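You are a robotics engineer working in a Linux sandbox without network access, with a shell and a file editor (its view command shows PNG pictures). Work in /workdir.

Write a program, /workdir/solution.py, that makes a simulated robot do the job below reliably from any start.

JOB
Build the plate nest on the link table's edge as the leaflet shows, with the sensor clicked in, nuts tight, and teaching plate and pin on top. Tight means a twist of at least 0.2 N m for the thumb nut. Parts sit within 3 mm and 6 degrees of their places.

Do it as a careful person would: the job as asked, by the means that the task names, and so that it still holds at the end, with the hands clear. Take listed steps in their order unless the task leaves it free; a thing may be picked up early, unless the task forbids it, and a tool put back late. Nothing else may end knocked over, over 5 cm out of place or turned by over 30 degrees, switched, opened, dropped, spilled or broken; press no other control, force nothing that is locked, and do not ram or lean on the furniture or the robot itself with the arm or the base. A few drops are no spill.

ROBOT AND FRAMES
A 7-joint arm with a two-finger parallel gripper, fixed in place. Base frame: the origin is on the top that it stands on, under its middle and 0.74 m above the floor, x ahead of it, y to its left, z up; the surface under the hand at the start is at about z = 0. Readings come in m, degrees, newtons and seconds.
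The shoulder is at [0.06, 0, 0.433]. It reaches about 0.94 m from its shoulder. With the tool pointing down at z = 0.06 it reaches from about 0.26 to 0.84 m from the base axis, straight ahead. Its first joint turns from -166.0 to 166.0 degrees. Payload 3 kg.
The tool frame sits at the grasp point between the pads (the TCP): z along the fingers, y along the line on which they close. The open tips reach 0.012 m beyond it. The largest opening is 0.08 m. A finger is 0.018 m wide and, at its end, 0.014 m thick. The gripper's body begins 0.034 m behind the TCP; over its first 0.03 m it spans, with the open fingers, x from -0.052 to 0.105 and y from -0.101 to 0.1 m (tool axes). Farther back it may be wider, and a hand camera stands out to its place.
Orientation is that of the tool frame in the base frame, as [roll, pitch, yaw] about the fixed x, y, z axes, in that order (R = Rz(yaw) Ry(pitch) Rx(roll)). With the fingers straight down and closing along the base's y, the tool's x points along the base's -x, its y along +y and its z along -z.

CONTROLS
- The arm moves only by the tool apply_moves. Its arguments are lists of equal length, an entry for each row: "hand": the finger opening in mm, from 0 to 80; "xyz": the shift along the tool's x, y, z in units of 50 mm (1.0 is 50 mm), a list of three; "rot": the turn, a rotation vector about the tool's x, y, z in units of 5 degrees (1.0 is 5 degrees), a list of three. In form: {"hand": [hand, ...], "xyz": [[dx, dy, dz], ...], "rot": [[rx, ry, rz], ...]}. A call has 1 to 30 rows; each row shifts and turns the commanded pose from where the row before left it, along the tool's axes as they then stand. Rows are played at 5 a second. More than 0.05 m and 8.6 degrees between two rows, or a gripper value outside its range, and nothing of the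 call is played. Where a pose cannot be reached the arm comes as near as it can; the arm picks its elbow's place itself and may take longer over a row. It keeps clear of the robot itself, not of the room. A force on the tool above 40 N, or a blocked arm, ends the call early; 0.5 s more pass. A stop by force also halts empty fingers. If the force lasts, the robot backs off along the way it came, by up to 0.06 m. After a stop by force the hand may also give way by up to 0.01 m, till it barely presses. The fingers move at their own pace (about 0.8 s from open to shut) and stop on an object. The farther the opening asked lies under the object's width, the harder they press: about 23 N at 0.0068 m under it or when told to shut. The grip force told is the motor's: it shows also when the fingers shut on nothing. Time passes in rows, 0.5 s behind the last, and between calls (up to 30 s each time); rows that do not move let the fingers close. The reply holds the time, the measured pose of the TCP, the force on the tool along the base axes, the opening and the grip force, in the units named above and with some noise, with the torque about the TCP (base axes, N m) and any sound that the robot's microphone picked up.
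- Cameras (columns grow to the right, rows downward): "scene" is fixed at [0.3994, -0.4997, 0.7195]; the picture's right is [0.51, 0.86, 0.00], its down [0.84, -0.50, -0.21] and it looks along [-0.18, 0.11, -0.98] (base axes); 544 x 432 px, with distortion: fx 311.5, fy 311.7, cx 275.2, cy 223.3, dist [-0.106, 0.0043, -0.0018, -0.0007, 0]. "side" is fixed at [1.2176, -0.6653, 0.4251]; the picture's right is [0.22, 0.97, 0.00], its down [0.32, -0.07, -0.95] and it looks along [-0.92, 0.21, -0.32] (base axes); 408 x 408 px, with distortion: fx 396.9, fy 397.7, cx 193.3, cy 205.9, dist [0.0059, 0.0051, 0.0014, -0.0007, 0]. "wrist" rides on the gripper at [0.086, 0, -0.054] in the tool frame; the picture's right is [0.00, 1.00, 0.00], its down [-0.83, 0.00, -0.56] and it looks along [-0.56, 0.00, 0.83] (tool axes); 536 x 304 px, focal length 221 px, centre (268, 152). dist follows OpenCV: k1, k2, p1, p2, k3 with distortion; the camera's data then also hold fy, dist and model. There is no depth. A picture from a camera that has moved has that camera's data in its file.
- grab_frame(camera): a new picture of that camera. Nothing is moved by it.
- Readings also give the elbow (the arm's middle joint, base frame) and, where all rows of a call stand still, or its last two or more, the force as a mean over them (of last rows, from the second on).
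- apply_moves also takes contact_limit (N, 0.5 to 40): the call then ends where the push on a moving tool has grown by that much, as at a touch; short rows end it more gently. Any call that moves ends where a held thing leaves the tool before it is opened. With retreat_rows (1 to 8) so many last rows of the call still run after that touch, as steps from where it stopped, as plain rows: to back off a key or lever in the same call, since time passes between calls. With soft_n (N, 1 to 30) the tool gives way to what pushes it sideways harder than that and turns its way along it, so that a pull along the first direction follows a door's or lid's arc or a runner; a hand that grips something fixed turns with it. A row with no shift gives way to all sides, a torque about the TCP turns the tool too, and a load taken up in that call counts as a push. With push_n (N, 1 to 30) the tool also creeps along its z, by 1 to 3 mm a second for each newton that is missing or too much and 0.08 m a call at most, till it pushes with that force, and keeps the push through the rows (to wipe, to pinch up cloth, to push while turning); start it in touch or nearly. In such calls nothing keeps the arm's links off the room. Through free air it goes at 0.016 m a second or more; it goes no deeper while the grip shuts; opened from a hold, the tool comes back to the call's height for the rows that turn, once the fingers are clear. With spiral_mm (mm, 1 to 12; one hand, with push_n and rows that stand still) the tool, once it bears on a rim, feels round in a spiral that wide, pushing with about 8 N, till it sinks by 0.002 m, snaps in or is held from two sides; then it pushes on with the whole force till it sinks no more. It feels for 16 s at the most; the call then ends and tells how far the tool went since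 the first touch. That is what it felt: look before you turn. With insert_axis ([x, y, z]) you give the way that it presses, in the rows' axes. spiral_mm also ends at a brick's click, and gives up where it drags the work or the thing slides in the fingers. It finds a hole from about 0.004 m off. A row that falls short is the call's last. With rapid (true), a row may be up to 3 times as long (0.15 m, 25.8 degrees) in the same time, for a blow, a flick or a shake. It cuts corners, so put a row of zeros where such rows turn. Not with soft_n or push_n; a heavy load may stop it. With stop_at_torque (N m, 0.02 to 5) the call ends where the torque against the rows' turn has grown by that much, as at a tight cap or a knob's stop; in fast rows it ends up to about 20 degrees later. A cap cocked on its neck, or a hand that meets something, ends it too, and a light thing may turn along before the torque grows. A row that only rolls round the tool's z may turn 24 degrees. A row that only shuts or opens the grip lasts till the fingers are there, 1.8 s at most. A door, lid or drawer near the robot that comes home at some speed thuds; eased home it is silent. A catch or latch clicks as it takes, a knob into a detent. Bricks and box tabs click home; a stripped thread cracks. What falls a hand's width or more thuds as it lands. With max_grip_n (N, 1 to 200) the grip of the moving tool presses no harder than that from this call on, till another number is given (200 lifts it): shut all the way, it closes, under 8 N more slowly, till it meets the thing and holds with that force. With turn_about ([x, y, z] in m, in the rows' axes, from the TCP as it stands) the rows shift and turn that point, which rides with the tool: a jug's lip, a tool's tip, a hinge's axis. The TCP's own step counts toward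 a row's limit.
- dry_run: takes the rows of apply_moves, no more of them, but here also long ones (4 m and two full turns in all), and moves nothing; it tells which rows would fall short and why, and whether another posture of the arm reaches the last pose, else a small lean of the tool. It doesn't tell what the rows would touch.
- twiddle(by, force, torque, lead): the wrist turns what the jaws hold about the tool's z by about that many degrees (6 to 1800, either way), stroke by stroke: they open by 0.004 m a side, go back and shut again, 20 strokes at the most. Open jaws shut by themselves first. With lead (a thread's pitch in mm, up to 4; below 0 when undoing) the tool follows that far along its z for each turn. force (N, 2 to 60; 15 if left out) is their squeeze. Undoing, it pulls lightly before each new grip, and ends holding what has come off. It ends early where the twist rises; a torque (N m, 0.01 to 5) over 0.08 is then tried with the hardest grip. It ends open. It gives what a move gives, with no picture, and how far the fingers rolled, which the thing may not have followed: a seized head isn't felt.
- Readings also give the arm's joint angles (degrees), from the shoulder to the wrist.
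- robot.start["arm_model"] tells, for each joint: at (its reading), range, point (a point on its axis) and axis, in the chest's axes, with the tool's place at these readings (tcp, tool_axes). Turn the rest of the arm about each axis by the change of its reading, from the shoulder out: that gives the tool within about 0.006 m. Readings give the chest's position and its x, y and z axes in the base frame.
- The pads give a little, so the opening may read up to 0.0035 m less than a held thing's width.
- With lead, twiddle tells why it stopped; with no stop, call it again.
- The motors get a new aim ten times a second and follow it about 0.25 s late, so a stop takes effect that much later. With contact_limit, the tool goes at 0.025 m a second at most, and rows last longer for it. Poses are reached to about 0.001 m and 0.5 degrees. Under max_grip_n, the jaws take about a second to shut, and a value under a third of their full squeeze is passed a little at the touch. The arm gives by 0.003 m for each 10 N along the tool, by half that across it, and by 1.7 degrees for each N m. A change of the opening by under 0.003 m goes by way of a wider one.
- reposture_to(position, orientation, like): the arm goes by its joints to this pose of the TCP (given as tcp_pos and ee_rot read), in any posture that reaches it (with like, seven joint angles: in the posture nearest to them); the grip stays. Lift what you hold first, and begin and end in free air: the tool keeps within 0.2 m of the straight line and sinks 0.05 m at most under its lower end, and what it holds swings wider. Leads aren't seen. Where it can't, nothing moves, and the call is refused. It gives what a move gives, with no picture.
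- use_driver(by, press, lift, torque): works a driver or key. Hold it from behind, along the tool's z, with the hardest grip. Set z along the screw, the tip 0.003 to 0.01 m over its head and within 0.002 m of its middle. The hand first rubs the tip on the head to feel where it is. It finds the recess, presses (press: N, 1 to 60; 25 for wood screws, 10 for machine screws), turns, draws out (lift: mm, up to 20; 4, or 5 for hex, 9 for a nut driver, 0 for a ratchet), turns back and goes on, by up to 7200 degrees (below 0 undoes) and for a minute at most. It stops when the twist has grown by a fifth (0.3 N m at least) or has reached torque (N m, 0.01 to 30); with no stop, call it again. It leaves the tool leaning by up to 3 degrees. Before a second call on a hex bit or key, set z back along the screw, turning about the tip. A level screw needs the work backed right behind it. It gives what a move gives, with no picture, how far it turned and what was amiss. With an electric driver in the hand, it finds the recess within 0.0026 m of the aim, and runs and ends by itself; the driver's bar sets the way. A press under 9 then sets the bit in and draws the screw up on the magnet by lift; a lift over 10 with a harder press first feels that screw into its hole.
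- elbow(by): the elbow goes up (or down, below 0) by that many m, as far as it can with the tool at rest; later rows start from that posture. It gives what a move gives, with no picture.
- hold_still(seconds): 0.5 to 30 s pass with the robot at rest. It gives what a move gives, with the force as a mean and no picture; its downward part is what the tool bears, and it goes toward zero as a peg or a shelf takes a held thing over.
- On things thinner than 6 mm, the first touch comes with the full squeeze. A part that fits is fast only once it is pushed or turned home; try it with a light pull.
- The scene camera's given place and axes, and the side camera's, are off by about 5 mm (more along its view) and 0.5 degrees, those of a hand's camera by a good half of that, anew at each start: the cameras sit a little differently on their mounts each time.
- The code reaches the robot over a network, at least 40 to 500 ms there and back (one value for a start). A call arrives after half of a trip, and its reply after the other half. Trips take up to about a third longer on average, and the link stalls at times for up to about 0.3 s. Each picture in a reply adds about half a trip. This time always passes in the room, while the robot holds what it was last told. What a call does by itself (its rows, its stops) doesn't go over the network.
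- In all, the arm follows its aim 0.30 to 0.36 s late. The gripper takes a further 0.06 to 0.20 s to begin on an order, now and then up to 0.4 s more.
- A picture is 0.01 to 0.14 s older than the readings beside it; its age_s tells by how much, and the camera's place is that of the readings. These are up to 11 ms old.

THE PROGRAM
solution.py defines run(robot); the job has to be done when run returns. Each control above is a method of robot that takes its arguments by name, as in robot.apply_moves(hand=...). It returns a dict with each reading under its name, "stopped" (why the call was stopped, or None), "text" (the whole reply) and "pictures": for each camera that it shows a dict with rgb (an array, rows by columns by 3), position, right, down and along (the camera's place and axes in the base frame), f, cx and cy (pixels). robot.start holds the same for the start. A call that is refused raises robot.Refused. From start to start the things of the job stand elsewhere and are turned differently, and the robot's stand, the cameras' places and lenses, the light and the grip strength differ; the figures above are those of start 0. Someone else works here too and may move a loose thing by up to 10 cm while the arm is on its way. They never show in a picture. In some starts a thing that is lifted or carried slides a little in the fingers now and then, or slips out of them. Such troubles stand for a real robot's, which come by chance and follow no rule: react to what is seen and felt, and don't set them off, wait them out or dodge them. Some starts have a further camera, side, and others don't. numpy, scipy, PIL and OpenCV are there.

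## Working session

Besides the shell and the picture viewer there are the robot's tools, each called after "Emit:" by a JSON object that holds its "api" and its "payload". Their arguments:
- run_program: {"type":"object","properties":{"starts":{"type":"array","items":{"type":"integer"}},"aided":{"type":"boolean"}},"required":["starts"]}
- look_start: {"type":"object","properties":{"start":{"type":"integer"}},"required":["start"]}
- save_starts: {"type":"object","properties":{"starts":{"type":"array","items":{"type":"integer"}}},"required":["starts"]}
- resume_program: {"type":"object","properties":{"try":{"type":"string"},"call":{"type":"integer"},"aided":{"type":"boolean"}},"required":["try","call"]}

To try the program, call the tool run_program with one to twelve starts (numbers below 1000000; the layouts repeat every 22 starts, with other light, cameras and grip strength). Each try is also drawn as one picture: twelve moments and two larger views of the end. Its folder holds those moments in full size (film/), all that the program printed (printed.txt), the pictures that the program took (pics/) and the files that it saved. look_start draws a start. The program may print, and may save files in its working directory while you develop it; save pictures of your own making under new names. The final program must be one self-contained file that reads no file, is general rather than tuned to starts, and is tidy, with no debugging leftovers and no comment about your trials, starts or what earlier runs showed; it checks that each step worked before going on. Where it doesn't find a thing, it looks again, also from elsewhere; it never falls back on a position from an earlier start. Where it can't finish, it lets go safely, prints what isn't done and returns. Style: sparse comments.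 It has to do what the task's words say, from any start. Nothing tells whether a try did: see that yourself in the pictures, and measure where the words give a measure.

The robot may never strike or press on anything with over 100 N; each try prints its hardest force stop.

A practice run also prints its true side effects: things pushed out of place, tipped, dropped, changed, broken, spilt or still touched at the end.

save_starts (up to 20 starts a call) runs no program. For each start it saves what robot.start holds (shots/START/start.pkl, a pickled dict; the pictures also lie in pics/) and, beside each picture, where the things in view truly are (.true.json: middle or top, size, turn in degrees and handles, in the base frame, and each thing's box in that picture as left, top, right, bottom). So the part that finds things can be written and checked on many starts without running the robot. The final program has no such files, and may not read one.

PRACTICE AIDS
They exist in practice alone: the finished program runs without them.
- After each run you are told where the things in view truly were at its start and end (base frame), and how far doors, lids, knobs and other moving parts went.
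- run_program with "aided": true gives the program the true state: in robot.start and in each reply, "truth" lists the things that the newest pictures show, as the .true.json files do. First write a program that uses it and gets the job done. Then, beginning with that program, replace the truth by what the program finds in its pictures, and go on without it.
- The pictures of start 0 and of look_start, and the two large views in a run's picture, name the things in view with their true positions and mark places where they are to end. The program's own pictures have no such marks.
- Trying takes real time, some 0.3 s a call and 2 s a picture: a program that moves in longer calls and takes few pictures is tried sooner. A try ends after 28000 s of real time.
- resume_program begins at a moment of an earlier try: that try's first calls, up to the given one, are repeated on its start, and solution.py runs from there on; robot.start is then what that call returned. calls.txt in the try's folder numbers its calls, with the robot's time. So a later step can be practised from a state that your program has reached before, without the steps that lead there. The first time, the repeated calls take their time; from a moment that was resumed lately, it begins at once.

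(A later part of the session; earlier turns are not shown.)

```bash
cd /workdir; cat src/e_find.py src/f_room.py
```

```text
# ---------------------------------------------------------------- finding things

def disc(radius, step):
    count = int(radius / step)
    moves = grid(*[np.arange(-count, count + 1) * step] * 2, [0.0])
    return moves[np.linalg.norm(moves, axis=1) <= radius + 1e-9]


def headings(thing, rest, step):
    """The ways a thing can be turned while it lies in one of its rests."""
    span = 2 * np.pi / max(thing.fold, 1)
    count = 1 if abs(rest[2, 2]) > 0.9 and not thing.fold else int(np.ceil(span * thing.shape.radius / step))
    return [turn(z=span * i / count) @ rest for i in range(count)]


def suited(views, thing, pose):
    on_table = thing.colour == 'steel' and not upright(pose) and pose[2, 3] < 12 * MM
    return [view.tints for view in views] if on_table else views


def search(thing, poses, moves, step, views, others, leeway=LYING, axes=None, possible=None):
    """The best fit near any of the poses shifted by any of the moves."""
    edge, colour, _ = sweep(thing, poses, moves, suited(views, thing, poses[0]), others, 0.6 * step, 50)
    scores = edge + 0.6 * colour
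    depth = min(np.linalg.norm(view.eye - poses[0][:3, 3]) for view in views)
    spread = np.clip(0.7 * step * views[0].focal / depth, 1.2, 6)
    ranked = [shift(*moves[scores[i].argmax()]) @ poses[i] for i in np.argsort(-scores.max(1))[:8]]
    best = list(itertools.islice(filter(possible or np.any, ranked), 2)) or ranked[:1]
    return max((polish(thing, pose, views, others, leeway, axes, spread) for pose in best), key=lambda fit: fit.score)


def polish(thing, pose, views, others, leeway, axes=None, spread=2.0):
    views = suited(views, thing, pose)
    refined = refine(thing.shape, pose, views, others, leeway, frame(apply(pose, thing.shape.centre), axes), spread)
    if not thing.fold:
        refined = refined @ turn(z=-rotvec(inverse(pose) @ refined)[2])
    return Fit(thing, refined, views, others)


class Fit:
    def __init__(self, thing, pose, views, others):
        self.pose = pose
        self.edge, self.colour, self.pixels = judge(thing, pose, views, others)
        self.score = self.edge + 0.3 * self.colour
        if thing.kind == 'sensor' and not upright(pose):
            self.score += 0.2 * lens_agreement(thing, pose, views, others)
        self.sure = self.edge > 0.27 and self.pixels > 9000 * thing.shape.radius
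        self.likely = (self.edge > 0.14 and self.colour > 0.3) or (self.sure and self.edge > 0.45 and thing.kind != 'guide')

    def __repr__(self):
        return f'e{self.edge:.2f} c{self.colour:.2f} px{self.pixels:.0f} at {(self.pose[:3, 3] / MM).round(1)} up{self.pose[2, 2]:.2f}'


def lens_agreement(sensor, pose, views, others):
    """Above 0 if the sensor's dark end shows where this pose has it."""
    votes = [0.0]
    for view, (height, side) in itertools.product(views, ((0.0, -1), (sensor.shape.high[2], 1))):
        point = apply(pose, [(0, 0, height)])
        if side * unit(view.eye - point[0]) @ pose[:3, 2] > 0.3 and view.shows(point, others)[0]:
            votes.append(side * (1 - 2 * sample(view.colours[sensor.colour], view.project(point))[0, 0]))
    return np.mean(votes)


def distinct(points, apart):
    kept = []
    for point in points:
        if all(np.linalg.norm(point - other) > apart for other in kept):
            kept.append(point)
    return kept


class Scene:
    """Where everything is believed to be."""

    def __init__(self):
        self.link = Thing('link table', LINK, 'black')
        self.leaflet = Thing('leaflet', LEAFLET, 'white', bulk=LEAFLET_BULK)
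        self.holder = Thing('parts holder', HOLDER, 'white')
        self.stand = Thing('stand', STAND, 'black')
        self.stand.pose = np.eye(4)
        self.parts = kit()
        self.table, self.letdowns, self.bumps = np.zeros((0, 2), np.float32), [], []
        self.give_berth(wide=True)

    def give_berth(self, wide):
        self.wide, self.leaflet.berth, self.stand.berth = (True, 8 * MM, 5 * MM) if wide else (False, 3 * MM, 2 * MM)

    def known(self, *but):
        things = [self.stand, self.leaflet, self.link, self.holder] + self.parts
        return [t for t in things if t.pose is not None and t not in but]

    def missing(self):
        parts = sorted(self.parts, key=lambda t: (t.colour == 'steel', t.colour == 'black', -t.shape.radius))
        return [t for t in [self.leaflet, self.link, self.holder] + parts if t.pose is None]

    def add_table(self, view):
        green = cv2.erode(((view.colours['table'] > 0.9) & ~view.mask([], 6)).astype(np.uint8), np.ones((5, 5), np.uint8))
        _, labels, stats, _ = cv2.connectedComponentsWithStats(green)
        points = view.on_plane(np.argwhere((labels > 0) & (stats[labels, 4] > 2000))[:, ::-1], 0)[:, :2]
        points = np.vstack([self.table, points[np.linalg.norm(points, axis=1) < 1.3]])
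        if len(points):
            self.table = cv2.convexHull(points.astype(np.float32))[:, 0]

    def inland(self, points):
        """Distance from the table's edge, below 0 beyond it."""
        inward = unit(np.roll(self.table, -1, 0) - self.table)[:, ::-1] * (-1, 1)
        return (np.atleast_2d(points)[:, :2] @ inward.T - np.sum(self.table * inward, 1)).min(1)

    def room_for(self, thing, pose):
        """Whether a thing could lie there: on the table, in nothing else and not right under the link table's top."""
        centre = apply(pose, thing.shape.centre)
        if sum(kind == thing.kind and np.linalg.norm(centre - place) < 0.015 for kind, place in self.letdowns) > 2:
            return False
        points = np.vstack([apply(pose, thinned(thing.skin, 300)), centre, np.maximum(centre, (-np.inf, -np.inf, 0.038))])
        return self.inland(centre)[0] > -0.01 and all(
            t.bulk.depth(apply(inverse(t.pose), points)).min() > -3.5 * MM - t.berth for t in self.known(thing))

    def link_fits(self, views):
        """The link table shows by its red dot on black."""
        dot, seeds = np.array([-70, 72.1, LINK_Z]) * MM, []
        for view in views:
            dark = cv2.blur(view.colours['black'], (25, 25))
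            red = (view.colours['red'] > 0.5) & ~view.mask(self.known())
            _, _, stats, middles = cv2.connectedComponentsWithStats(red.astype(np.uint8))
            for middle, area in zip(middles[1:], stats[1:, 4]):
                seed = view.on_plane(middle, dot[2])[0]
                size = area * (apply(view.inverse, seed)[2] / view.focal) ** 2 / (np.pi * (7 * MM) ** 2)
                if 0.3 < size < 8 and area > 3 and self.inland(seed)[0] > 0:
                    seeds.append((-sample(dark, middle[None, None])[0, 0], tuple(seed)))
        for seed in distinct([np.array(seed) for _, seed in sorted(seeds)], 8 * MM)[:4]:
            poses = [shift(*seed) @ turn(z=a) @ shift(*-dot) for a in np.arange(0, 360, 4) * DEG]
            yield search(self.link, poses, disc(5 * MM, 5 * MM), 5 * MM, views, self.known())

    def leaflet_fits(self, views):
        """The leaflet is the one big white sheet, with table round it."""
        def sheet(places):
            return np.c_[0.21 * places[:, 0], -0.096 + 0.153 * places[:, 1], 0.265 * np.maximum(places[:, 1], 0)]

        face = sheet(grid(np.linspace(-0.93, 0.93, 6), [0.04, 0.3, 0.6, 0.95]))
        round_it = sheet(np.vstack([grid(np.linspace(-0.93, 0.93, 8), [-0.12]), grid([-1.08, 1.08], [0.05, 0.25, 0.5])]))
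        maps = []
        for view in views:
            free, white, table = ~view.mask(self.known()), view.colours['white'], view.colours['table']
            maps.append([cv2.blur((m * free).astype(np.float32), (9, 9)) for m in (white - 3 * table, table - white)])

        def ranked(places, yaws):
            votes = np.zeros((len(yaws), len(places)))
            for (view, pair), (i, yaw) in itertools.product(zip(views, maps), enumerate(yaws)):
                for vote, points in zip(pair, (face, round_it)):
                    pixels = view.project(apply(turn(z=yaw), points) + places[:, None])
                    votes[i] += np.sum(sample(vote, pixels) * view.frames(pixels), 1)
            return [(places[votes[i].argmax()], yaws[i]) for i in np.argsort(-votes.max(1))]

        places = disc(1.1, 0.03)
        for place, yaw in ranked(places[self.inland(places) > -0.05], np.arange(0, 360, 10) * DEG)[:3]:
            place, yaw = ranked(place + disc(0.05, 0.007), yaw + np.arange(-8, 9, 2) * DEG)[0]
            poses = [shift(*place) @ turn(z=yaw + a * DEG) for a in range(-4, 5)]
            yield search(self.leaflet, poses, disc(0.025, 4 * MM), 4 * MM, views, self.known())

    def patches(self, views, colour, heights, width, others):
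        """Places where the pictures agree on a patch of colour that nothing known accounts for, the best first."""
        cell, low = 3 * MM, self.table.min(0)
        size = np.ceil((self.table.max(0) - low) / cell).astype(int)
        columns, rows = np.arange(size[0], dtype=np.float32), np.arange(size[1], dtype=np.float32)[:, None]
        votes = np.zeros((size[1], size[0], 2), np.float32)
        for view in views:
            free = (~view.mask(others)).astype(np.float32)
            layers = np.dstack([view.colours[colour] * free, free])
            for height in heights:
                to_view = view.matrix @ view.inverse[:3] @ [[cell, 0, low[0]], [0, cell, low[1]], [0, 0, height], [0, 0, 1]]
                depth = float(to_view[2, 0]) * columns + float(to_view[2, 1]) * rows + float(to_view[2, 2])
                weight = (depth > 0.03) * (0.8 / len(heights) / np.maximum(depth, 0.15))
                votes += weight[..., None] * cv2.warpPerspective(layers, to_view, size, flags=cv2.WARP_INVERSE_MAP | 1)
        votes = cv2.GaussianBlur(votes, (0, 0), 0.25 * width / cell)
        share = votes[..., 0] / (votes[..., 1] + 1)
        share -= 0.95 * cv2.GaussianBlur(share, (0, 0), 1.4 * width / cell)
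        peaks = np.argwhere((share > 0.1) & (share >= cv2.dilate(share, np.ones((5, 5), np.uint8))))
        peaks = peaks[np.argsort(-share[tuple(peaks.T)])]
        places = np.c_[low + cell * peaks[:, ::-1], np.zeros(len(peaks))]
        return distinct(places[self.inland(places) > 0][:60], 0.5 * width)

    def levels(self, thing):
        """The flat tops that a fallen part may lie on: their heights, and the things that they belong to."""
        tops = [(self.link, LINK_Z), (self.link, BRACKET_Z), (self.holder, 18.6)]
        tops += [(part, part.shape.solids[0][1, 0, 2] / MM) for part in self.parts if part.fold == 2]
        return [(t.pose[2, 3] + height * MM, t) for t, height in tops if t in self.known(thing)]

    def seeds(self, thing, views, fallen, level=0.0, support=None):
        size, others = thing.shape.high - thing.shape.low, self.known(thing)
        if support:
            others = [t for t in others if t.colour == thing.colour != 'black' or t.shape.radius < 0.04]
        heights = level + np.array([0.15, 0.55] if fallen else [0.3, 0.65]) * size[2]
        seeds = self.patches(views, thing.colour, heights, size[:2].mean(), others)
        if thing.colour == 'steel':
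            seeds = distinct(self.patches(views, 'glint', level + size[2:], 8 * MM, others)[:8] + seeds[:10], 5 * MM)
        seeds = [seed + level * UP for seed in seeds]
        if support:
            seeds = [s for s in seeds if support.shape.depth(apply(inverse(support.pose), [s - 2 * MM * UP]))[0] < 0]
        return seeds[:{'steel': 18, 'black': 12}.get(thing.colour, 4) // (3 if support else 1)]

    def fits(self, thing, views, fallen):
        """Places for a thing; one that may have fallen can lie any way up, and on top of something."""
        if thing is self.link or thing is self.leaflet:
            yield from self.link_fits(views) if thing is self.link else self.leaflet_fits(views)
            return
        step, others = max(2.5 * MM, thing.shape.radius / 16), self.known(thing)
        moves = disc(0.5 * thing.shape.radius + 3 * MM, step)
        for level in [(0.0, None)] + self.levels(thing) * fallen:
            for seed in self.seeds(thing, views, fallen, *level):
                near = sorted([v for v in views if v.shows(seed[None] + 0.02 * UP, [self.leaflet]).all()],
                              key=lambda view: np.linalg.norm(view.eye - seed))[:4]
                for rest in thing.rests[:None if fallen else 1] if near else ():
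                    poses = [shift(*seed) @ pose for pose in headings(thing, rest, 2.5 * step)]
                    if thing.colour not in ('black', 'steel') or sweep(thing, poses[::3], moves, suited(near, thing, rest), others, step / 2, 40)[0].max() > 0.1:
                        yield search(thing, poses, moves, step, near, others, possible=functools.partial(self.room_for, thing))


# ---------------------------------------------------------------- free space

AMPLE = 20 * MM


class Room:
    """The space that the known things leave for the arm."""

    def __init__(self, things, model):
        self.things, self.model = things, model
        self.skins = [apply(t.pose, t.skin) for t in things]
        self.low = np.array([skin.min(0) - t.berth for skin, t in zip(self.skins, things)])
        self.high = np.array([skin.max(0) + t.berth for skin, t in zip(self.skins, things)])

    def _near(self, low, high):
        index = np.flatnonzero(np.all((self.low < high + AMPLE) & (self.high > low - AMPLE), axis=1))
        return [(self.things[i], self.skins[i]) for i in index]

    def gap(self, shape, pose):
        """The distance from a shape to the nearest thing, up to AMPLE."""
        corners, to_local, gap = apply(pose, shape.corners), inverse(pose), AMPLE
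        for thing, skin in self._near(corners.min(0), corners.max(0)):
            local = to_local[:3, :3] @ skin.T + to_local[:3, 3:]
            beyond = np.maximum(shape.low[:, None] - local, local - shape.high[:, None]).max(0)
            local = local[:, beyond < gap + thing.berth]
            if local.size:
                gap = min(gap, shape.depth(local.T).min() - thing.berth)
        return gap

    def hand_gap(self, tool, opening):
        """What is left between the hand and anything else; below 0 if it comes too near."""
        fingers = finger_shape(round(opening))
        if apply(tool, fingers.corners)[:, 2].min() < 0.5 * MM or apply(tool, HAND.corners)[:, 2].min() < 2.5 * MM:
            return -AMPLE
        gap = self.gap(fingers, tool) - 0.7 * MM
        return gap if gap < 0 else min(gap, self.gap(HAND, tool) - 3 * MM)

    def arm_clear(self, joints):
        centres, radii = self.model.links(joints)
        return np.all(centres[:, 2] > radii + 0.01) and all(
            np.all(t.bulk.depth(apply(inverse(t.pose), centres)) > radii)
            for t, _ in self._near((centres - radii[:, None]).min(0), (centres + radii[:, None]).max(0)))

    def posture(self, tool, seed=None, flip=0):
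        """Joint angles that reach the pose with the arm clear, or None."""
        joints = self.model.reach(tool, flip) if seed is None else self.model.solve(tool, seed, slack=3.5 * DEG)
        return joints if joints is not None and self.arm_clear(joints) else None

    def margin(self, tool, opening, load):
        gap = self.hand_gap(tool, opening)
        return gap if load is None or gap < 0 else min(gap, self.gap(load.shape, tool @ load.grip))

    def line_clear(self, start, end, opening, load):
        """Whether a straight move keeps its distance, as far as its ends allow."""
        count = int(distance(start, end) / 0.015) + 2
        margins = [self.margin(blend(start, end, i / count), opening, load) for i in range(count + 1)]
        return min(margins[1:-1]) > min(margins[0], margins[-1], 5 * MM) - 1 * MM

    def swing_clear(self, start, end, opening, load, floor):
        count = int(np.abs(end - start) @ [0.8, 0.8, 0.6, 0.5, 0.25, 0.25, 0.15] / 0.025) + 1
        for i in sorted(range(count + 1), key=lambda i: abs(i - count / 2)):
            joints = start + (end - start) * i / count
            tool = self.model.forward(joints)[0]
            if tool[2, 3] < floor or self.margin(tool, opening, load) < 12 * MM or not self.arm_clear(joints):
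                return False
        return True

    def lifts(self, tool, height, opening, load, seed=None):
        """A pose at least that high, and its joint angles, that a straight line from the tool leads to."""
        outward = (tool[:3, 3] - self.model.shoulder) * (1, 1, 0)
        radius, rise = np.linalg.norm(outward), max(height - tool[2, 3], 0)
        ease = np.clip(np.clip(radius, 0.36, 0.7) - radius, -rise, rise) * unit(outward)
        for move in [np.zeros(3), ease, -0.8 * rise * tool[:3, 2] * (1, 1, 0)] + compass(0.7 * rise, 8 * (rise > 0.05)):
            pose = shift(*move) @ raised(tool, rise)
            joints = self.posture(pose, seed) if self.margin(pose, opening, load) > 12 * MM else None
            if joints is not None and (not rise or self.line_clear(tool, pose, opening, load)):
                return pose, joints
        return None

    def route(self, start, joints, goal, opening, load, floor, like=None):
        """The lowest way to the goal: where to rise to, and the postures to swing through from there."""
        for height in (0.0, 0.12, 0.15, 0.19, 0.24, 0.29, 0.34, 0.38):
            first = self.lifts(start, max(height, floor), opening, load, joints)
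            last = first and self.lifts(goal, max(height, floor), opening, load, like)
            if last and self.swing_clear(first[1], last[1], opening, load, max(floor - 0.025, 0.07)):
                swing = last[1] - first[1]
                hops = int(np.abs(swing) @ [1, 0.5, 1, 0.3, 0.2, 0.2, 0.1] / (75 * DEG)) + 1
                postures = [first[1] + swing * i / hops for i in range(1, hops)]
                return first[0], [(self.model.forward(q)[0], q) for q in postures] + [last]
        return None
```

```bash
cd /workdir; cat src/g_look.py src/h_plan.py
```

```text
# ---------------------------------------------------------------- moving about and looking

class Trouble(Exception):
    """A step went wrong and has to be begun afresh."""


class Replan(Exception):
    """Things do not lie quite as the plan had them."""


class Hopeless(Exception):
    """The job cannot be finished."""


class Explorer:
    """Moves the hand through free space and keeps the scene up to date from its pictures."""

    def __init__(self, robot):
        self.robot, self.arm, self.lens, self.scene = robot, Arm(robot), Lens(), Scene()
        self.optics = robot.start['pictures']['wrist']
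        self.overview = View(robot.start['pictures']['scene'], Lens(), self.arm.pose, self.arm.gap, fixed=True)
        self.scene.add_table(self.overview)
        self.views, self.held = [], None

    def room(self, *but):
        return Room(self.scene.known(self.held, *but), self.arm.model)

    def floor(self):
        """Until the tall things are known the hand stays above them."""
        return 0.33 if self.scene.leaflet.pose is None or self.scene.link.pose is None else 0.0

    def travel(self, goal, opening=None, like=None):
        arm = self.arm
        opening = arm.opening if opening is None else opening
        width = arm.gap if self.held else max(opening, arm.gap)
        route = self.room().route(arm.pose, arm.joints, goal, width, self.held, self.floor(), like)
        if route is None:
            raise Trouble('there is no free way for the arm')
        rise, swings = route
        if distance(rise, arm.pose) > 2 * MM or opening != arm.opening:
            self.move([rise], opening)
        for pose, joints in swings:
            try:
                arm.reposture(pose, joints)
            except self.robot.Refused as refusal:
                raise Trouble('the arm cannot swing that way') from refusal
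            if arm.reading['stopped']:
                raise Trouble('the arm was stopped on its way')
        if distance(arm.aim, goal) > 0.1 * MM:
            self.move([goal] * 3)

    def move(self, poses, opening=None, **options):
        if not self.arm.play(poses, opening, **options):
            raise Trouble('the arm was stopped on its way')

    def look(self):
        if self.held:
            self.held.pose = self.arm.pose @ self.held.grip
        picture = self.robot.grab_frame(camera='wrist')['pictures']['wrist']
        view = View(picture, self.lens, self.arm.pose, self.arm.gap + 2 * bool(self.held))
        self.views = self.views[-19:] + [view]
        return view

    def viewpoints(self, aim, ranges):
        """Sights of a point from all round."""
        for span, pitch, yaw in itertools.product(ranges, (30, 5), range(0, 360, 40)):
            camera = self.lens.camera(tool_pose((0, 0, 0), yaw * DEG, pitch * DEG))
            place = aim - span * unit(camera[:3, 2] - 0.12 * camera[:3, 1]) - camera[:3, 3]
            place[2] = max(place[2], self.floor())
            tool = tool_pose(place, yaw * DEG, pitch * DEG)
            yield Sight(self.optics, self.lens.camera(tool), tool, 80)

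    def visit(self, sights, worth):
        """Takes a picture from the best of the sights that the arm can get to."""
        room, options = self.room(), []
        for value, sight in sorted(((worth(s), s) for s in sights), key=lambda pair: -pair[0]):
            joints = room.posture(sight.tool) if value > 0 and room.hand_gap(sight.tool, 80) > 14 * MM else None
            if joints is not None:
                options.append((value / (1 + 0.08 * np.abs(joints - self.arm.joints).sum()), sight.tool))
            if len(options) == 8:
                break
        for _, tool in sorted(options, key=lambda option: -option[0]):
            if room.route(self.arm.pose, self.arm.joints, tool, 80, None, self.floor()):
                self.travel(tool, 80)
                return self.look()
        return None

    def look_closer(self, thing):
        spots, others = apply(thing.pose, thing.spots), self.scene.known(thing)
        before = [unit(view.eye - thing.centre) for view in self.views if view.shows(spots, others).mean() > 0.5]

        def worth(sight):
            ray = sight.eye - thing.centre
            novelty = min([np.linalg.norm(unit(ray) - earlier) for earlier in before] + [0.6])
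            return sight.shows(spots, others).mean() ** 2 * (0.2 + novelty) / np.linalg.norm(ray)

        span = 0.15 + 1.5 * thing.shape.radius
        return self.visit(self.viewpoints(thing.centre, (span, span + 0.06)), worth)

    def look_further(self, centre, radius, span):
        """Looks at the stretch of table that has been seen least."""
        scene, shoulder = self.scene, self.arm.model.shoulder
        cells = disc(0.9, 0.03) + (shoulder[0], shoulder[1], 0.015)
        cells = cells[scene.inland(cells) > 0]
        for thing in scene.known():
            cells = cells[thing.bulk.depth(apply(inverse(thing.pose), cells)) > 3 * MM]
        tall = [t for t in scene.known() if t.shape.radius > 0.12]

        def seen(sight):
            return sight.shows(cells, tall) * (0.4 / np.linalg.norm(cells - sight.eye, axis=1)) ** 2

        need = np.exp(-1.5 * sum(map(seen, self.views), np.zeros(len(cells))))
        need /= 1 + (np.linalg.norm((cells - centre)[:, :2], axis=1) / radius) ** 4
        cells, need = cells[need > 0.03 * need.max()], need[need > 0.03 * need.max()]
        nearby = np.linalg.norm(cells[::3, None] - cells, axis=2) < 0.35 * span
        aims = distinct(cells[::3][np.argsort(-(nearby @ need))], 0.4 * span)[:3]
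        sights = [sight for aim in aims for sight in self.viewpoints(aim, [span])]
        return self.visit(sights, lambda sight: need @ np.minimum(seen(sight), 1))

    def locate(self, thing, fits, fallen):
        """Gives a thing the best place that the pictures offer, and tells how well it fits."""
        key = thing.kind, thing.colour
        if key not in fits:
            views = self.views + [self.overview] * (thing is self.scene.leaflet)
            fits[key] = sorted(self.scene.fits(thing, views, fallen), key=lambda fit: -fit.score)
        for fit in fits[key]:
            if fit.likely and self.scene.room_for(thing, fit.pose):
                thing.pose = fit.pose
                return fit
        return None

    def confirm(self, thing, fits, fallen):
        """Finds a thing; where the pictures leave a doubt it looks from nearer."""
        doubted = []
        for _ in range(4):
            thing.pose = None
            fit = self.locate(thing, fits, fallen)
            note(thing, fit)
            if fit is None or sum(distance(fit.pose, pose) < 0.012 for pose in doubted) > 1:
                return
            if fit.sure and (doubted or upright(fit.pose) and not fallen):
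                return
            doubted.append(fit.pose)
            if not self.look_closer(thing):
                return
            fits.clear()
        thing.pose = None

    def survey(self, things, centre, radius, fallen=False):
        """Looks over the table till these things are found, or more pictures bring nothing."""
        for count in range(14):
            fits = {}
            for thing in self.scene.missing():
                if thing in things and self.views:
                    self.confirm(thing, fits, thing in self.scene.parts and (fallen or count % 3 == 2))
            if all(thing.pose is not None for thing in things):
                return True
            view = self.look_further(centre, radius * (1 + count / 6), 0.4 if count < 6 or self.floor() else 0.24)
            if view:
                self.scene.add_table(view)
        return False

    def explore(self):
        scene = self.scene
        guess = max(scene.link_fits([self.overview]), key=lambda fit: fit.score, default=None)
        centre = guess.pose[:3, 3] if guess and guess.likely else self.arm.pose[:3, 3]
        note('guess', guess)
        if not self.survey([scene.link, scene.leaflet], centre, 0.3):
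            raise Trouble('the link table and the leaflet were not both found')
        self.calibrate()
        self.survey(scene.missing(), scene.link.centre, 0.42)
        scene.leaflet.pose = polish(scene.leaflet, scene.leaflet.pose, self.views, scene.known(scene.leaflet), LYING, spread=4).pose

    def calibrate(self):
        """Learns how the camera sits from pictures of the link table with only the last joint turned."""
        link, views, room = self.scene.link, [], self.room()
        place = apply(link.pose, (0, 0, 0.155))
        outward = np.arctan2(*(place - self.arm.model.shoulder)[1::-1])
        for roll in (-190, -100, -10, 80):
            tool = tool_pose(place, outward + (180 - roll) * DEG)
            if room.hand_gap(tool, 80) > 13 * MM and room.posture(tool) is not None:
                self.travel(tool, 80)
                views.append(self.look())
        for spread in (12, 20, 8):
            calibrate(self.lens, link, views, self.scene.known(link), spread)
            if Fit(link, link.pose, views, self.scene.known(link)).edge > 0.45:
                break
        for view in self.views:
            view.place(self.lens.camera(view.tool))
        note('mount', (self.lens.mount[:3] / MM).round(2), (self.lens.mount[3:] / DEG).round(2),
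             [Fit(link, link.pose, [view], self.scene.known(link)) for view in views])


# ---------------------------------------------------------------- planning

def across(*headings):
    return [turn(z=heading * DEG)[:3, 1] for heading in headings]


PAD, PAD_MIDDLE, HOVER = 8.7 * MM, 3 * MM, 65 * MM
NUT_GRIP, NUT_OPEN = 18 * MM, 36
ALL_ROUND, LENGTHWISE = across(*range(0, 360, 15)), (UP, -UP)
Hold = collections.namedtuple('Hold', 'width middle floor axes asides offsets', defaults=[()])
HOLDS = {  # in mm: where the pads take a part, what they must stay above, how they close and how far off they may sit
    'sensor': Hold(15.8, (0, 0, 26), 8, ALL_ROUND, (0, 3, 6)),
    'spacer': Hold(43.6, (0, 0, 10), 0, across(0, 180), (0, 10, 20, 30), (12,)),
    'deck': Hold(49.8, (0, 0, 5), 0, across(0, 180), (0, 10, 20), (10,)),
    'nut': Hold(25.8, (0, 0, 11), 0, ALL_ROUND, (0, 3, 6), (11, 22)),
    'guide': Hold(21.8, (0, 0, 24), 12, across(0, 90, 180, 270), (0, 4, 8, 11)),
    'plate': Hold(28.0, (0, 0, 20), 7.2, ALL_ROUND, (0, 3, 6), (11, 21)),
    'pin': Hold(16.0, (0, 0, 29), 18, ALL_ROUND, (0, 3, 6)),
}
TOWS = {  # further holds, good only for getting a part into the open
    'sensor': [Hold(35.0, (0, 0, 17.5), 0, LENGTHWISE, (0, 3))],
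    'spacer': [Hold(18.0, (0, j * 13, 9), 0, LENGTHWISE, (0, 15)) for j in SIDES],
    'nut': [Hold(16.7, (0, 0, 8.3), 0, LENGTHWISE, (0, 3, 6), (12, 24))],
    'guide': [Hold(42.6, (0, 0, 21.3), 0, LENGTHWISE, (0, 3))],
}
PINCHES = {  # holds that do not bear a part's weight but can drag it
    'deck': [Hold(36.5, (i * 56.7, j * 40, 5), 0, across(90, 270), (0,)) for i, j in CORNERS],
}
ASKEW = {  # in degrees: tilts from which a part settles by itself when it is let go
    'spacer': ((58, 0, 0),), 'nut': ((0, 14, 0), (0, -14, 0)),
}
ENTRY = {  # how deep a part goes into its place
    'sensor': BRACKET_Z - LINK_Z, 'spacer': STUD_Z - BRACKET_Z, 'deck': STUD_Z - DECK_Z + 10, 'nut': STUD_Z - THREAD_Z,
    'guide': 12, 'plate': 10, 'pin': 19,
}
PRESS_SPOTS = {  # where a fingertip can bear on a part to slide it, in each quarter of its top
    'spacer': ((18, 0), (33, 11)), 'deck': ((20, 0), (58, 0)), 'plate': ((45, 0), (0, 30), (48, 28)), 'nut': ((0, 0),),
}
Plan = collections.namedtuple('Plan', 'cost grasp goal')
NO_PLAN = Plan(np.inf, None, None)


def crowding(gap):
    return 4 * np.exp(-gap / (2.5 * MM))


def strain(joints):
    """The cost of a stretched arm or a wrist near the end of its turn."""
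    roll = abs(joints[6] / DEG + 45)
    return 0.03 * max(45 - joints[3] / DEG, 0) ** 1.5 + 0.3 * max(-26 - joints[5] / DEG, 0) + 0.002 * roll + 0.1 * max(roll - 140, 0)


class Grasp:
    """A way to take a part where it lies. With an offset, one finger first sweeps the part to the middle."""

    def __init__(self, part, pose, hold, axis, pitch, aside, offset):
        closing, self.tows = pose[:3, :3] @ axis, hold is not HOLDS[part.kind]
        self.width, self.span, self.offset = hold.width, hold.width + 2 * abs(offset), offset * MM
        yaw = np.arctan2(-closing[0], closing[1])
        floor = apply(pose, part.shape.corners)[:, 2].min() + hold.floor * MM * upright(pose)
        middle = apply(pose, np.array(hold.middle) * MM) + aside * MM * np.array([np.cos(yaw), np.sin(yaw), 0])
        middle[2] = max(middle[2], floor + PAD * (abs(np.sin(pitch * DEG)) + np.cos(pitch * DEG)) + 2.6 * MM)
        centred = backed(tool_pose(middle, yaw, pitch * DEG), PAD_MIDDLE)
        self.tool, self.grip = centred @ shift(y=self.offset), inverse(centred) @ pose
        self.family = (hold.middle, tuple(axis) if part.fold or not upright(pose) else (), pitch, aside)
        self.cost = 0.04 * abs(pitch) + 0.003 * max(abs(pitch) - 20, 0) ** 2 + 1.5 * abs(aside) / max(*hold.asides, 1)
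        self.cost += self.tows * (2.5 + 0.04 * abs(pitch)) + 0.7 * np.sqrt(abs(offset))
        self.opening = self.approach = self.exit = self.like = self.effort = None

    @classmethod
    def all(cls, part, pose, holds=None):
        pitches = (-30, -20, -10, -5, 0, 5, 10, 20, 30, 37, 44) if upright(pose) else (-34, -28, -20, -10, 0, 10, 20, 30, 38, 45)
        found = [cls(part, pose, hold, axis, pitch, *shifts)
                 for hold in holds or [HOLDS[part.kind]] + TOWS.get(part.kind, [])
                 for axis in hold.axes if abs(pose[2, :3] @ axis) < 0.13 for pitch in pitches
                 for shifts in {(i * a, 0) for a in hold.asides for i in SIDES} | {(0, i * o) for o in hold.offsets for i in SIDES}]
        return sorted(found, key=lambda grasp: grasp.cost)


class Planner:
    """Chooses how to take one part from among other things, and where to put it."""

    def __init__(self, scene, model, part, things=None):
        self.scene, self.model, self.part = scene, model, part
        self.room = Room(scene.known(part) if things is None else things, model)
        self.grasps = {}

    def reaching(self, grasp):
        """The cost of getting the fingers round the part."""
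        room, tool = self.room, grasp.tool
        if room.hand_gap(tool, grasp.span + 5) < 0 or HAND.depth(apply(grasp.grip, self.part.skin)).min() < 3 * MM:
            return np.inf
        if grasp.offset and room.gap(self.part.shape, tool @ grasp.grip) < 2 * MM:
            return np.inf
        bumps = sum(distance(tool, bump) < 0.012 and abs(tool[:3, 1] @ bump[:3, 1]) > 0.85 for bump in self.scene.bumps)
        for flip in (0, 1, -1):
            joints = room.posture(tool, flip=flip)
            if joints is not None:
                grasp.like = joints if flip else None
                return self.way_in(grasp) + strain(joints) + 3.5 * bumps + 2.5 * abs(flip)
        return np.inf

    def taking(self, grasp):
        """The cost of getting the fingers round the part and the part out of its place."""
        cost = self.reaching(grasp)
        grasp.exit = self.way_out(grasp) if cost < np.inf else None
        return np.inf if grasp.exit is None else cost + 20 * np.linalg.norm(grasp.exit)

    def way_in(self, grasp):
        """Chooses the opening and two poses to come by, along the fingers or else from the side; gives the cost."""
        room, tool = self.room, grasp.tool
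        over = apply(tool @ grasp.grip, self.part.shape.corners)[:, 2].max() - tool[2, 3] + 0.018
        openings = [min(grasp.span + spare, 80) for spare in (14, 9, 5)]
        ways = [(0, backed(tool, HOVER), backed(tool, 0.045))]
        ways += [(3, shift(*way) @ raised(tool, HOVER), raised(tool, over)) for way in compass(0.05, 8)]
        for extra, hover, knee in ways:
            if room.hand_gap(hover, openings[0]) > 5 * MM and all(room.posture(pose, grasp.like) is not None for pose in (hover, knee)):
                path = [blend(tool, knee, t) for t in (0, 0.3, 0.6, 1)] + [blend(knee, hover, 0.5)]
                gaps = [(min(room.hand_gap(pose, opening) for pose in path), opening) for opening in openings]
                options = [(crowding(gap) + crowding((opening - grasp.span) * MM / 2), opening) for gap, opening in gaps if gap > 0]
                if options:
                    cost, grasp.opening = min(options)
                    grasp.approach = [inverse(tool) @ hover, inverse(tool) @ knee]
                    return cost + extra
        return np.inf

    def way_out(self, grasp):
        """The sideways move, if any is needed, after which the part can rise."""
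        def gaps(tool):
            return np.array([self.room.gap(self.part.shape, tool @ grasp.grip), self.room.hand_gap(tool, grasp.width)])

        tool = raised(grasp.tool, 2 * MM)
        least = np.minimum(gaps(tool) - 0.5 * MM, (2.5 * MM, 1.5 * MM))
        ways = [way for length in (6, 12, 20, 32, 48) for way in compass(length * MM, 12)]
        for way in [np.zeros(3)] + ways:
            out = shift(*way) @ tool
            path = [raised(out, h * MM) for h in (30, 40, 20, 10, 50, 70)] + [blend(tool, out, t) for t in (1, 0.6, 0.3)]
            if all(np.all(gaps(pose) > least) for pose in path) and self.room.posture(raised(out, 0.07), grasp.like) is not None:
                return way
        return None

    def leaving(self, grasp, goal, entry):
        """The cost of bringing the held part down onto the goal, so deep into a seat, and letting it go."""
        room, tool = self.room, goal @ inverse(grasp.grip)
        if lean(tool) > 64 or room.hand_gap(tool, grasp.width + 7) < -0.5 * MM:
            return np.inf
        above = raised(tool, entry + 0.035)
        gap = min(room.hand_gap(pose, grasp.width + 7) for pose in (
            raised(tool, 6 * MM), blend(tool, above, 0.5), above, backed(raised(tool, 3 * MM), 0.03)))
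        joints = room.posture(tool) if gap > 0 else None
        if joints is None or room.posture(above) is None:
            return np.inf
        return crowding(gap) + (0.05 if entry else 0.02) * lean(tool) + strain(joints)

    def best_leaving(self, grasp, goal, entry):
        """The cheapest of the goal's alike turns."""
        count = self.part.fold or 24
        goals = [goal @ turn(z=2 * np.pi * i / count) for i in range(count)]
        return min(((self.leaving(grasp, goal, entry), goal) for goal in goals), key=lambda pair: pair[0])

    def best(self, pose, goal, entry, limit):
        """The cheapest way under the limit to bring the part from this pose to the goal."""
        if pose.tobytes() not in self.grasps:
            self.grasps[pose.tobytes()] = Grasp.all(self.part, pose)
        plan, leavings = NO_PLAN, {}
        for grasp in self.grasps[pose.tobytes()]:
            if grasp.cost + leavings.get(grasp.family, [0])[0] + 0.4 >= limit or (entry and grasp.tows):
                continue
            if grasp.effort is None:
                grasp.effort = grasp.cost + self.taking(grasp)
            if grasp.effort < limit:
                if grasp.family not in leavings:
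                    cost, turned = self.best_leaving(grasp, goal, entry)
                    leavings[grasp.family] = cost, turned @ inverse(grasp.grip)
                cost, tool = leavings[grasp.family]
                if grasp.effort + cost < limit:
                    limit = grasp.effort + cost
                    plan = Plan(limit, grasp, tool @ grasp.grip)
        return plan

    def takes(self, pose):
        return any(self.taking(grasp) < 9 for grasp in Grasp.all(self.part, pose))

    def to_seat(self, pose, seat, limit=13.0):
        return self.best(pose, seat, ENTRY[self.part.kind] * MM, limit)

    def openness(self, places):
        """For places on the table: the room round the part there, and what crowding and reach would cost."""
        radius = np.linalg.norm((places - self.model.shoulder)[:, :2], axis=1)
        free = self.scene.inland(places) + 0.03
        for thing, height in itertools.product(self.room.things, (0.005, 0.04, 0.085)):
            free = np.minimum(free, thing.bulk.depth(apply(inverse(thing.pose), places + height * UP)) - 3 * thing.berth)
        size = self.part.shape.high[:2].min()
        free = np.where(self.scene.inland(places) > self.part.shape.radius + 0.02, free - size, -1)
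        return free, 25 * np.maximum(0.08 - free, 0) + 12 * np.maximum(np.abs(radius - 0.52) - 0.13, 0)

    def stopovers(self, near, rest):
        """Poses in the open in which the part can be let go for a new grasp, each with the pose that it then rests in."""
        part, places = self.part, disc(0.78, 0.02) + self.model.shoulder * (1, 1, 0)
        free, cost = self.openness(places)
        cost = cost + 2 * np.linalg.norm(places - near, axis=1)
        spots = distinct(places[free > 0.015][np.argsort(cost[free > 0.015])][:250], 0.06)[:6]
        for release in [rest] + [grounded(part.shape, turn(*np.radians(t)) @ rest) for t in ASKEW.get(part.kind, ())]:
            count = 8 if release[2, 2] < 0.999 else 8 // (part.fold or 8)
            for place in (shift(*spot) @ turn(z=i * np.pi / 4) for spot in spots for i in range(count)):
                if min(self.room.gap(part.shape, place @ pose) for pose in (release, rest)) > 12 * MM:
                    yield place @ release, place @ rest

    def to_stopover(self, pose, rest, later, seat, limit):
        """A way to a place where, as things will stand later, the part is handy."""
        for release, settled in later.stopovers(pose[:3, 3], rest):
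            plan = self.best(pose, release, 0, limit)
            if plan.grasp and later.handy(settled, seat):
                return plan
        return NO_PLAN

    def handy(self, pose, seat):
        """Whether the part is easy to seat from there or, if it lies on its side, to stand up."""
        return (self.to_seat(pose, seat, 5.5) if upright(pose) else self.to_stopover(pose, np.eye(4), self, seat, 12)).grasp

    def fingertip_poses(self, pose):
        """Tool poses in which the shut fingertips bear on the part."""
        part = self.part
        if upright(pose):
            top = part.shape.solids[0][1, 0, 2] / MM
            spots = {(i * x, j * y, top) for x, y in PRESS_SPOTS.get(part.kind, ()) for i, j in CORNERS}
            spots = [apply(pose, np.array(spot) * MM) for spot in sorted(spots, key=np.linalg.norm)]
        else:
            spots = [np.r_[apply(pose, np.array(HOLDS[part.kind].middle) * MM)[:2], apply(pose, part.shape.corners)[:, 2].max()]]
        return [tool_pose(spot, yaw * DEG, pitch * DEG) @ shift(9 * MM * np.sign(pitch), 0, -11.7 * MM)
                for pitch in (0, 12, -12, 24, -24, 36) for spot in spots for yaw in range(0, 360, 20)]

    def hand_clear(self, tool, opening):
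        return self.room.hand_gap(tool, opening) > 1.5 * MM and self.room.posture(tool) is not None

    def shoves(self, pose, later, spins):
        """Free ways along the table towards the open, the best first; each is a list of ever longer moves."""
        room, shape = self.room, self.part.shape
        centre, least = apply(pose, shape.centre) * (1, 1, 0), min(room.gap(shape, pose) - 0.5 * MM, 4 * MM)
        ways = disc(0.2, 0.0125)
        ways = ways[np.argsort(later.openness(centre + ways)[1] + 4 * np.linalg.norm(ways, axis=1))]
        for way, spin in itertools.product(distinct(ways, 0.02), spins):
            count = int((np.linalg.norm(way) + abs(spin) * shape.radius) / (10 * MM))
            moves = [shift(*centre + t * way) @ turn(z=t * spin) @ shift(*-centre) for t in np.linspace(0, 1, count + 1)[1:]]
            if count > 1 and all(room.gap(shape, move @ pose) > least for move in moves[::-1]):
                yield moves

    def shove(self, pose, tools, opening, spins, later, seat):
        """One of the tool poses, and the moves by which it gets the part along the table to where it is handy."""
        for moves in itertools.islice(self.shoves(pose, later, spins), 14 * len(spins) if tools else 0):
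            clear = (i for i, tool in enumerate(tools) if all(self.hand_clear(move @ tool, opening) for move in moves[::-2]))
            index = next(clear, None)
            if index is not None and later.handy(moves[-1] @ pose, seat):
                return index, moves
        return None, None

    def drag(self, pose, later, seat):
        """A pinch on the part, and the moves to drag it by."""
        holds = PINCHES.get(self.part.kind) if upright(pose) else None
        options = [(grasp.cost + self.reaching(grasp), grasp) for grasp in holds and Grasp.all(self.part, pose, holds) or ()]
        grasps = [grasp for cost, grasp in sorted(options, key=lambda option: option[0])[:16] if cost < 14]
        index, moves = self.shove(pose, [grasp.tool for grasp in grasps], 45, np.radians([0, 30, -30, 60, -60]), later, seat)
        return moves and (grasps[index], moves)

    def slide(self, pose, later, seat):
        """Where to press on the part with a fingertip, and the way to slide it."""
        room, itself = self.room, Room([self.part.at(pose)], self.model)
        tools = (tool for tool in self.fingertip_poses(pose) if itself.hand_gap(raised(tool, 3 * MM), 0) > 1.5 * MM
                 and all(self.hand_clear(place, 0) for place in (tool, raised(tool, 0.03), backed(tool, HOVER))))
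        tools = sorted(itertools.islice(tools, 30), key=lambda tool: crowding(room.hand_gap(tool, 0) / 2) + 0.04 * lean(tool)
                       + strain(room.posture(tool)))
        index, moves = self.shove(pose, tools, 0, [0], later, seat)
        return moves and (tools[index], moves[-1][:3, 3])

    def stroke(self, seat):
        """The yaw from which an upright hand can turn a nut farthest, and how far."""
        outward = np.arctan2(*(seat[:3, 3] - self.model.shoulder)[1::-1])
        yaws = outward + np.arange(360, 89, -15) * DEG
        tools = [tool_pose(seat[:3, 3] + NUT_GRIP * UP, yaw) for yaw in yaws]
        clear = [self.room.hand_gap(tool, NUT_OPEN) > 0 and self.room.posture(tool) is not None for tool in tools]
        runs = [[yaws[i] for i in run] for free, run in itertools.groupby(range(len(yaws)), clear.__getitem__) if free]
        run = max(runs, key=len, default=[0.0])
        return run[0], run[0] - run[-1]
```

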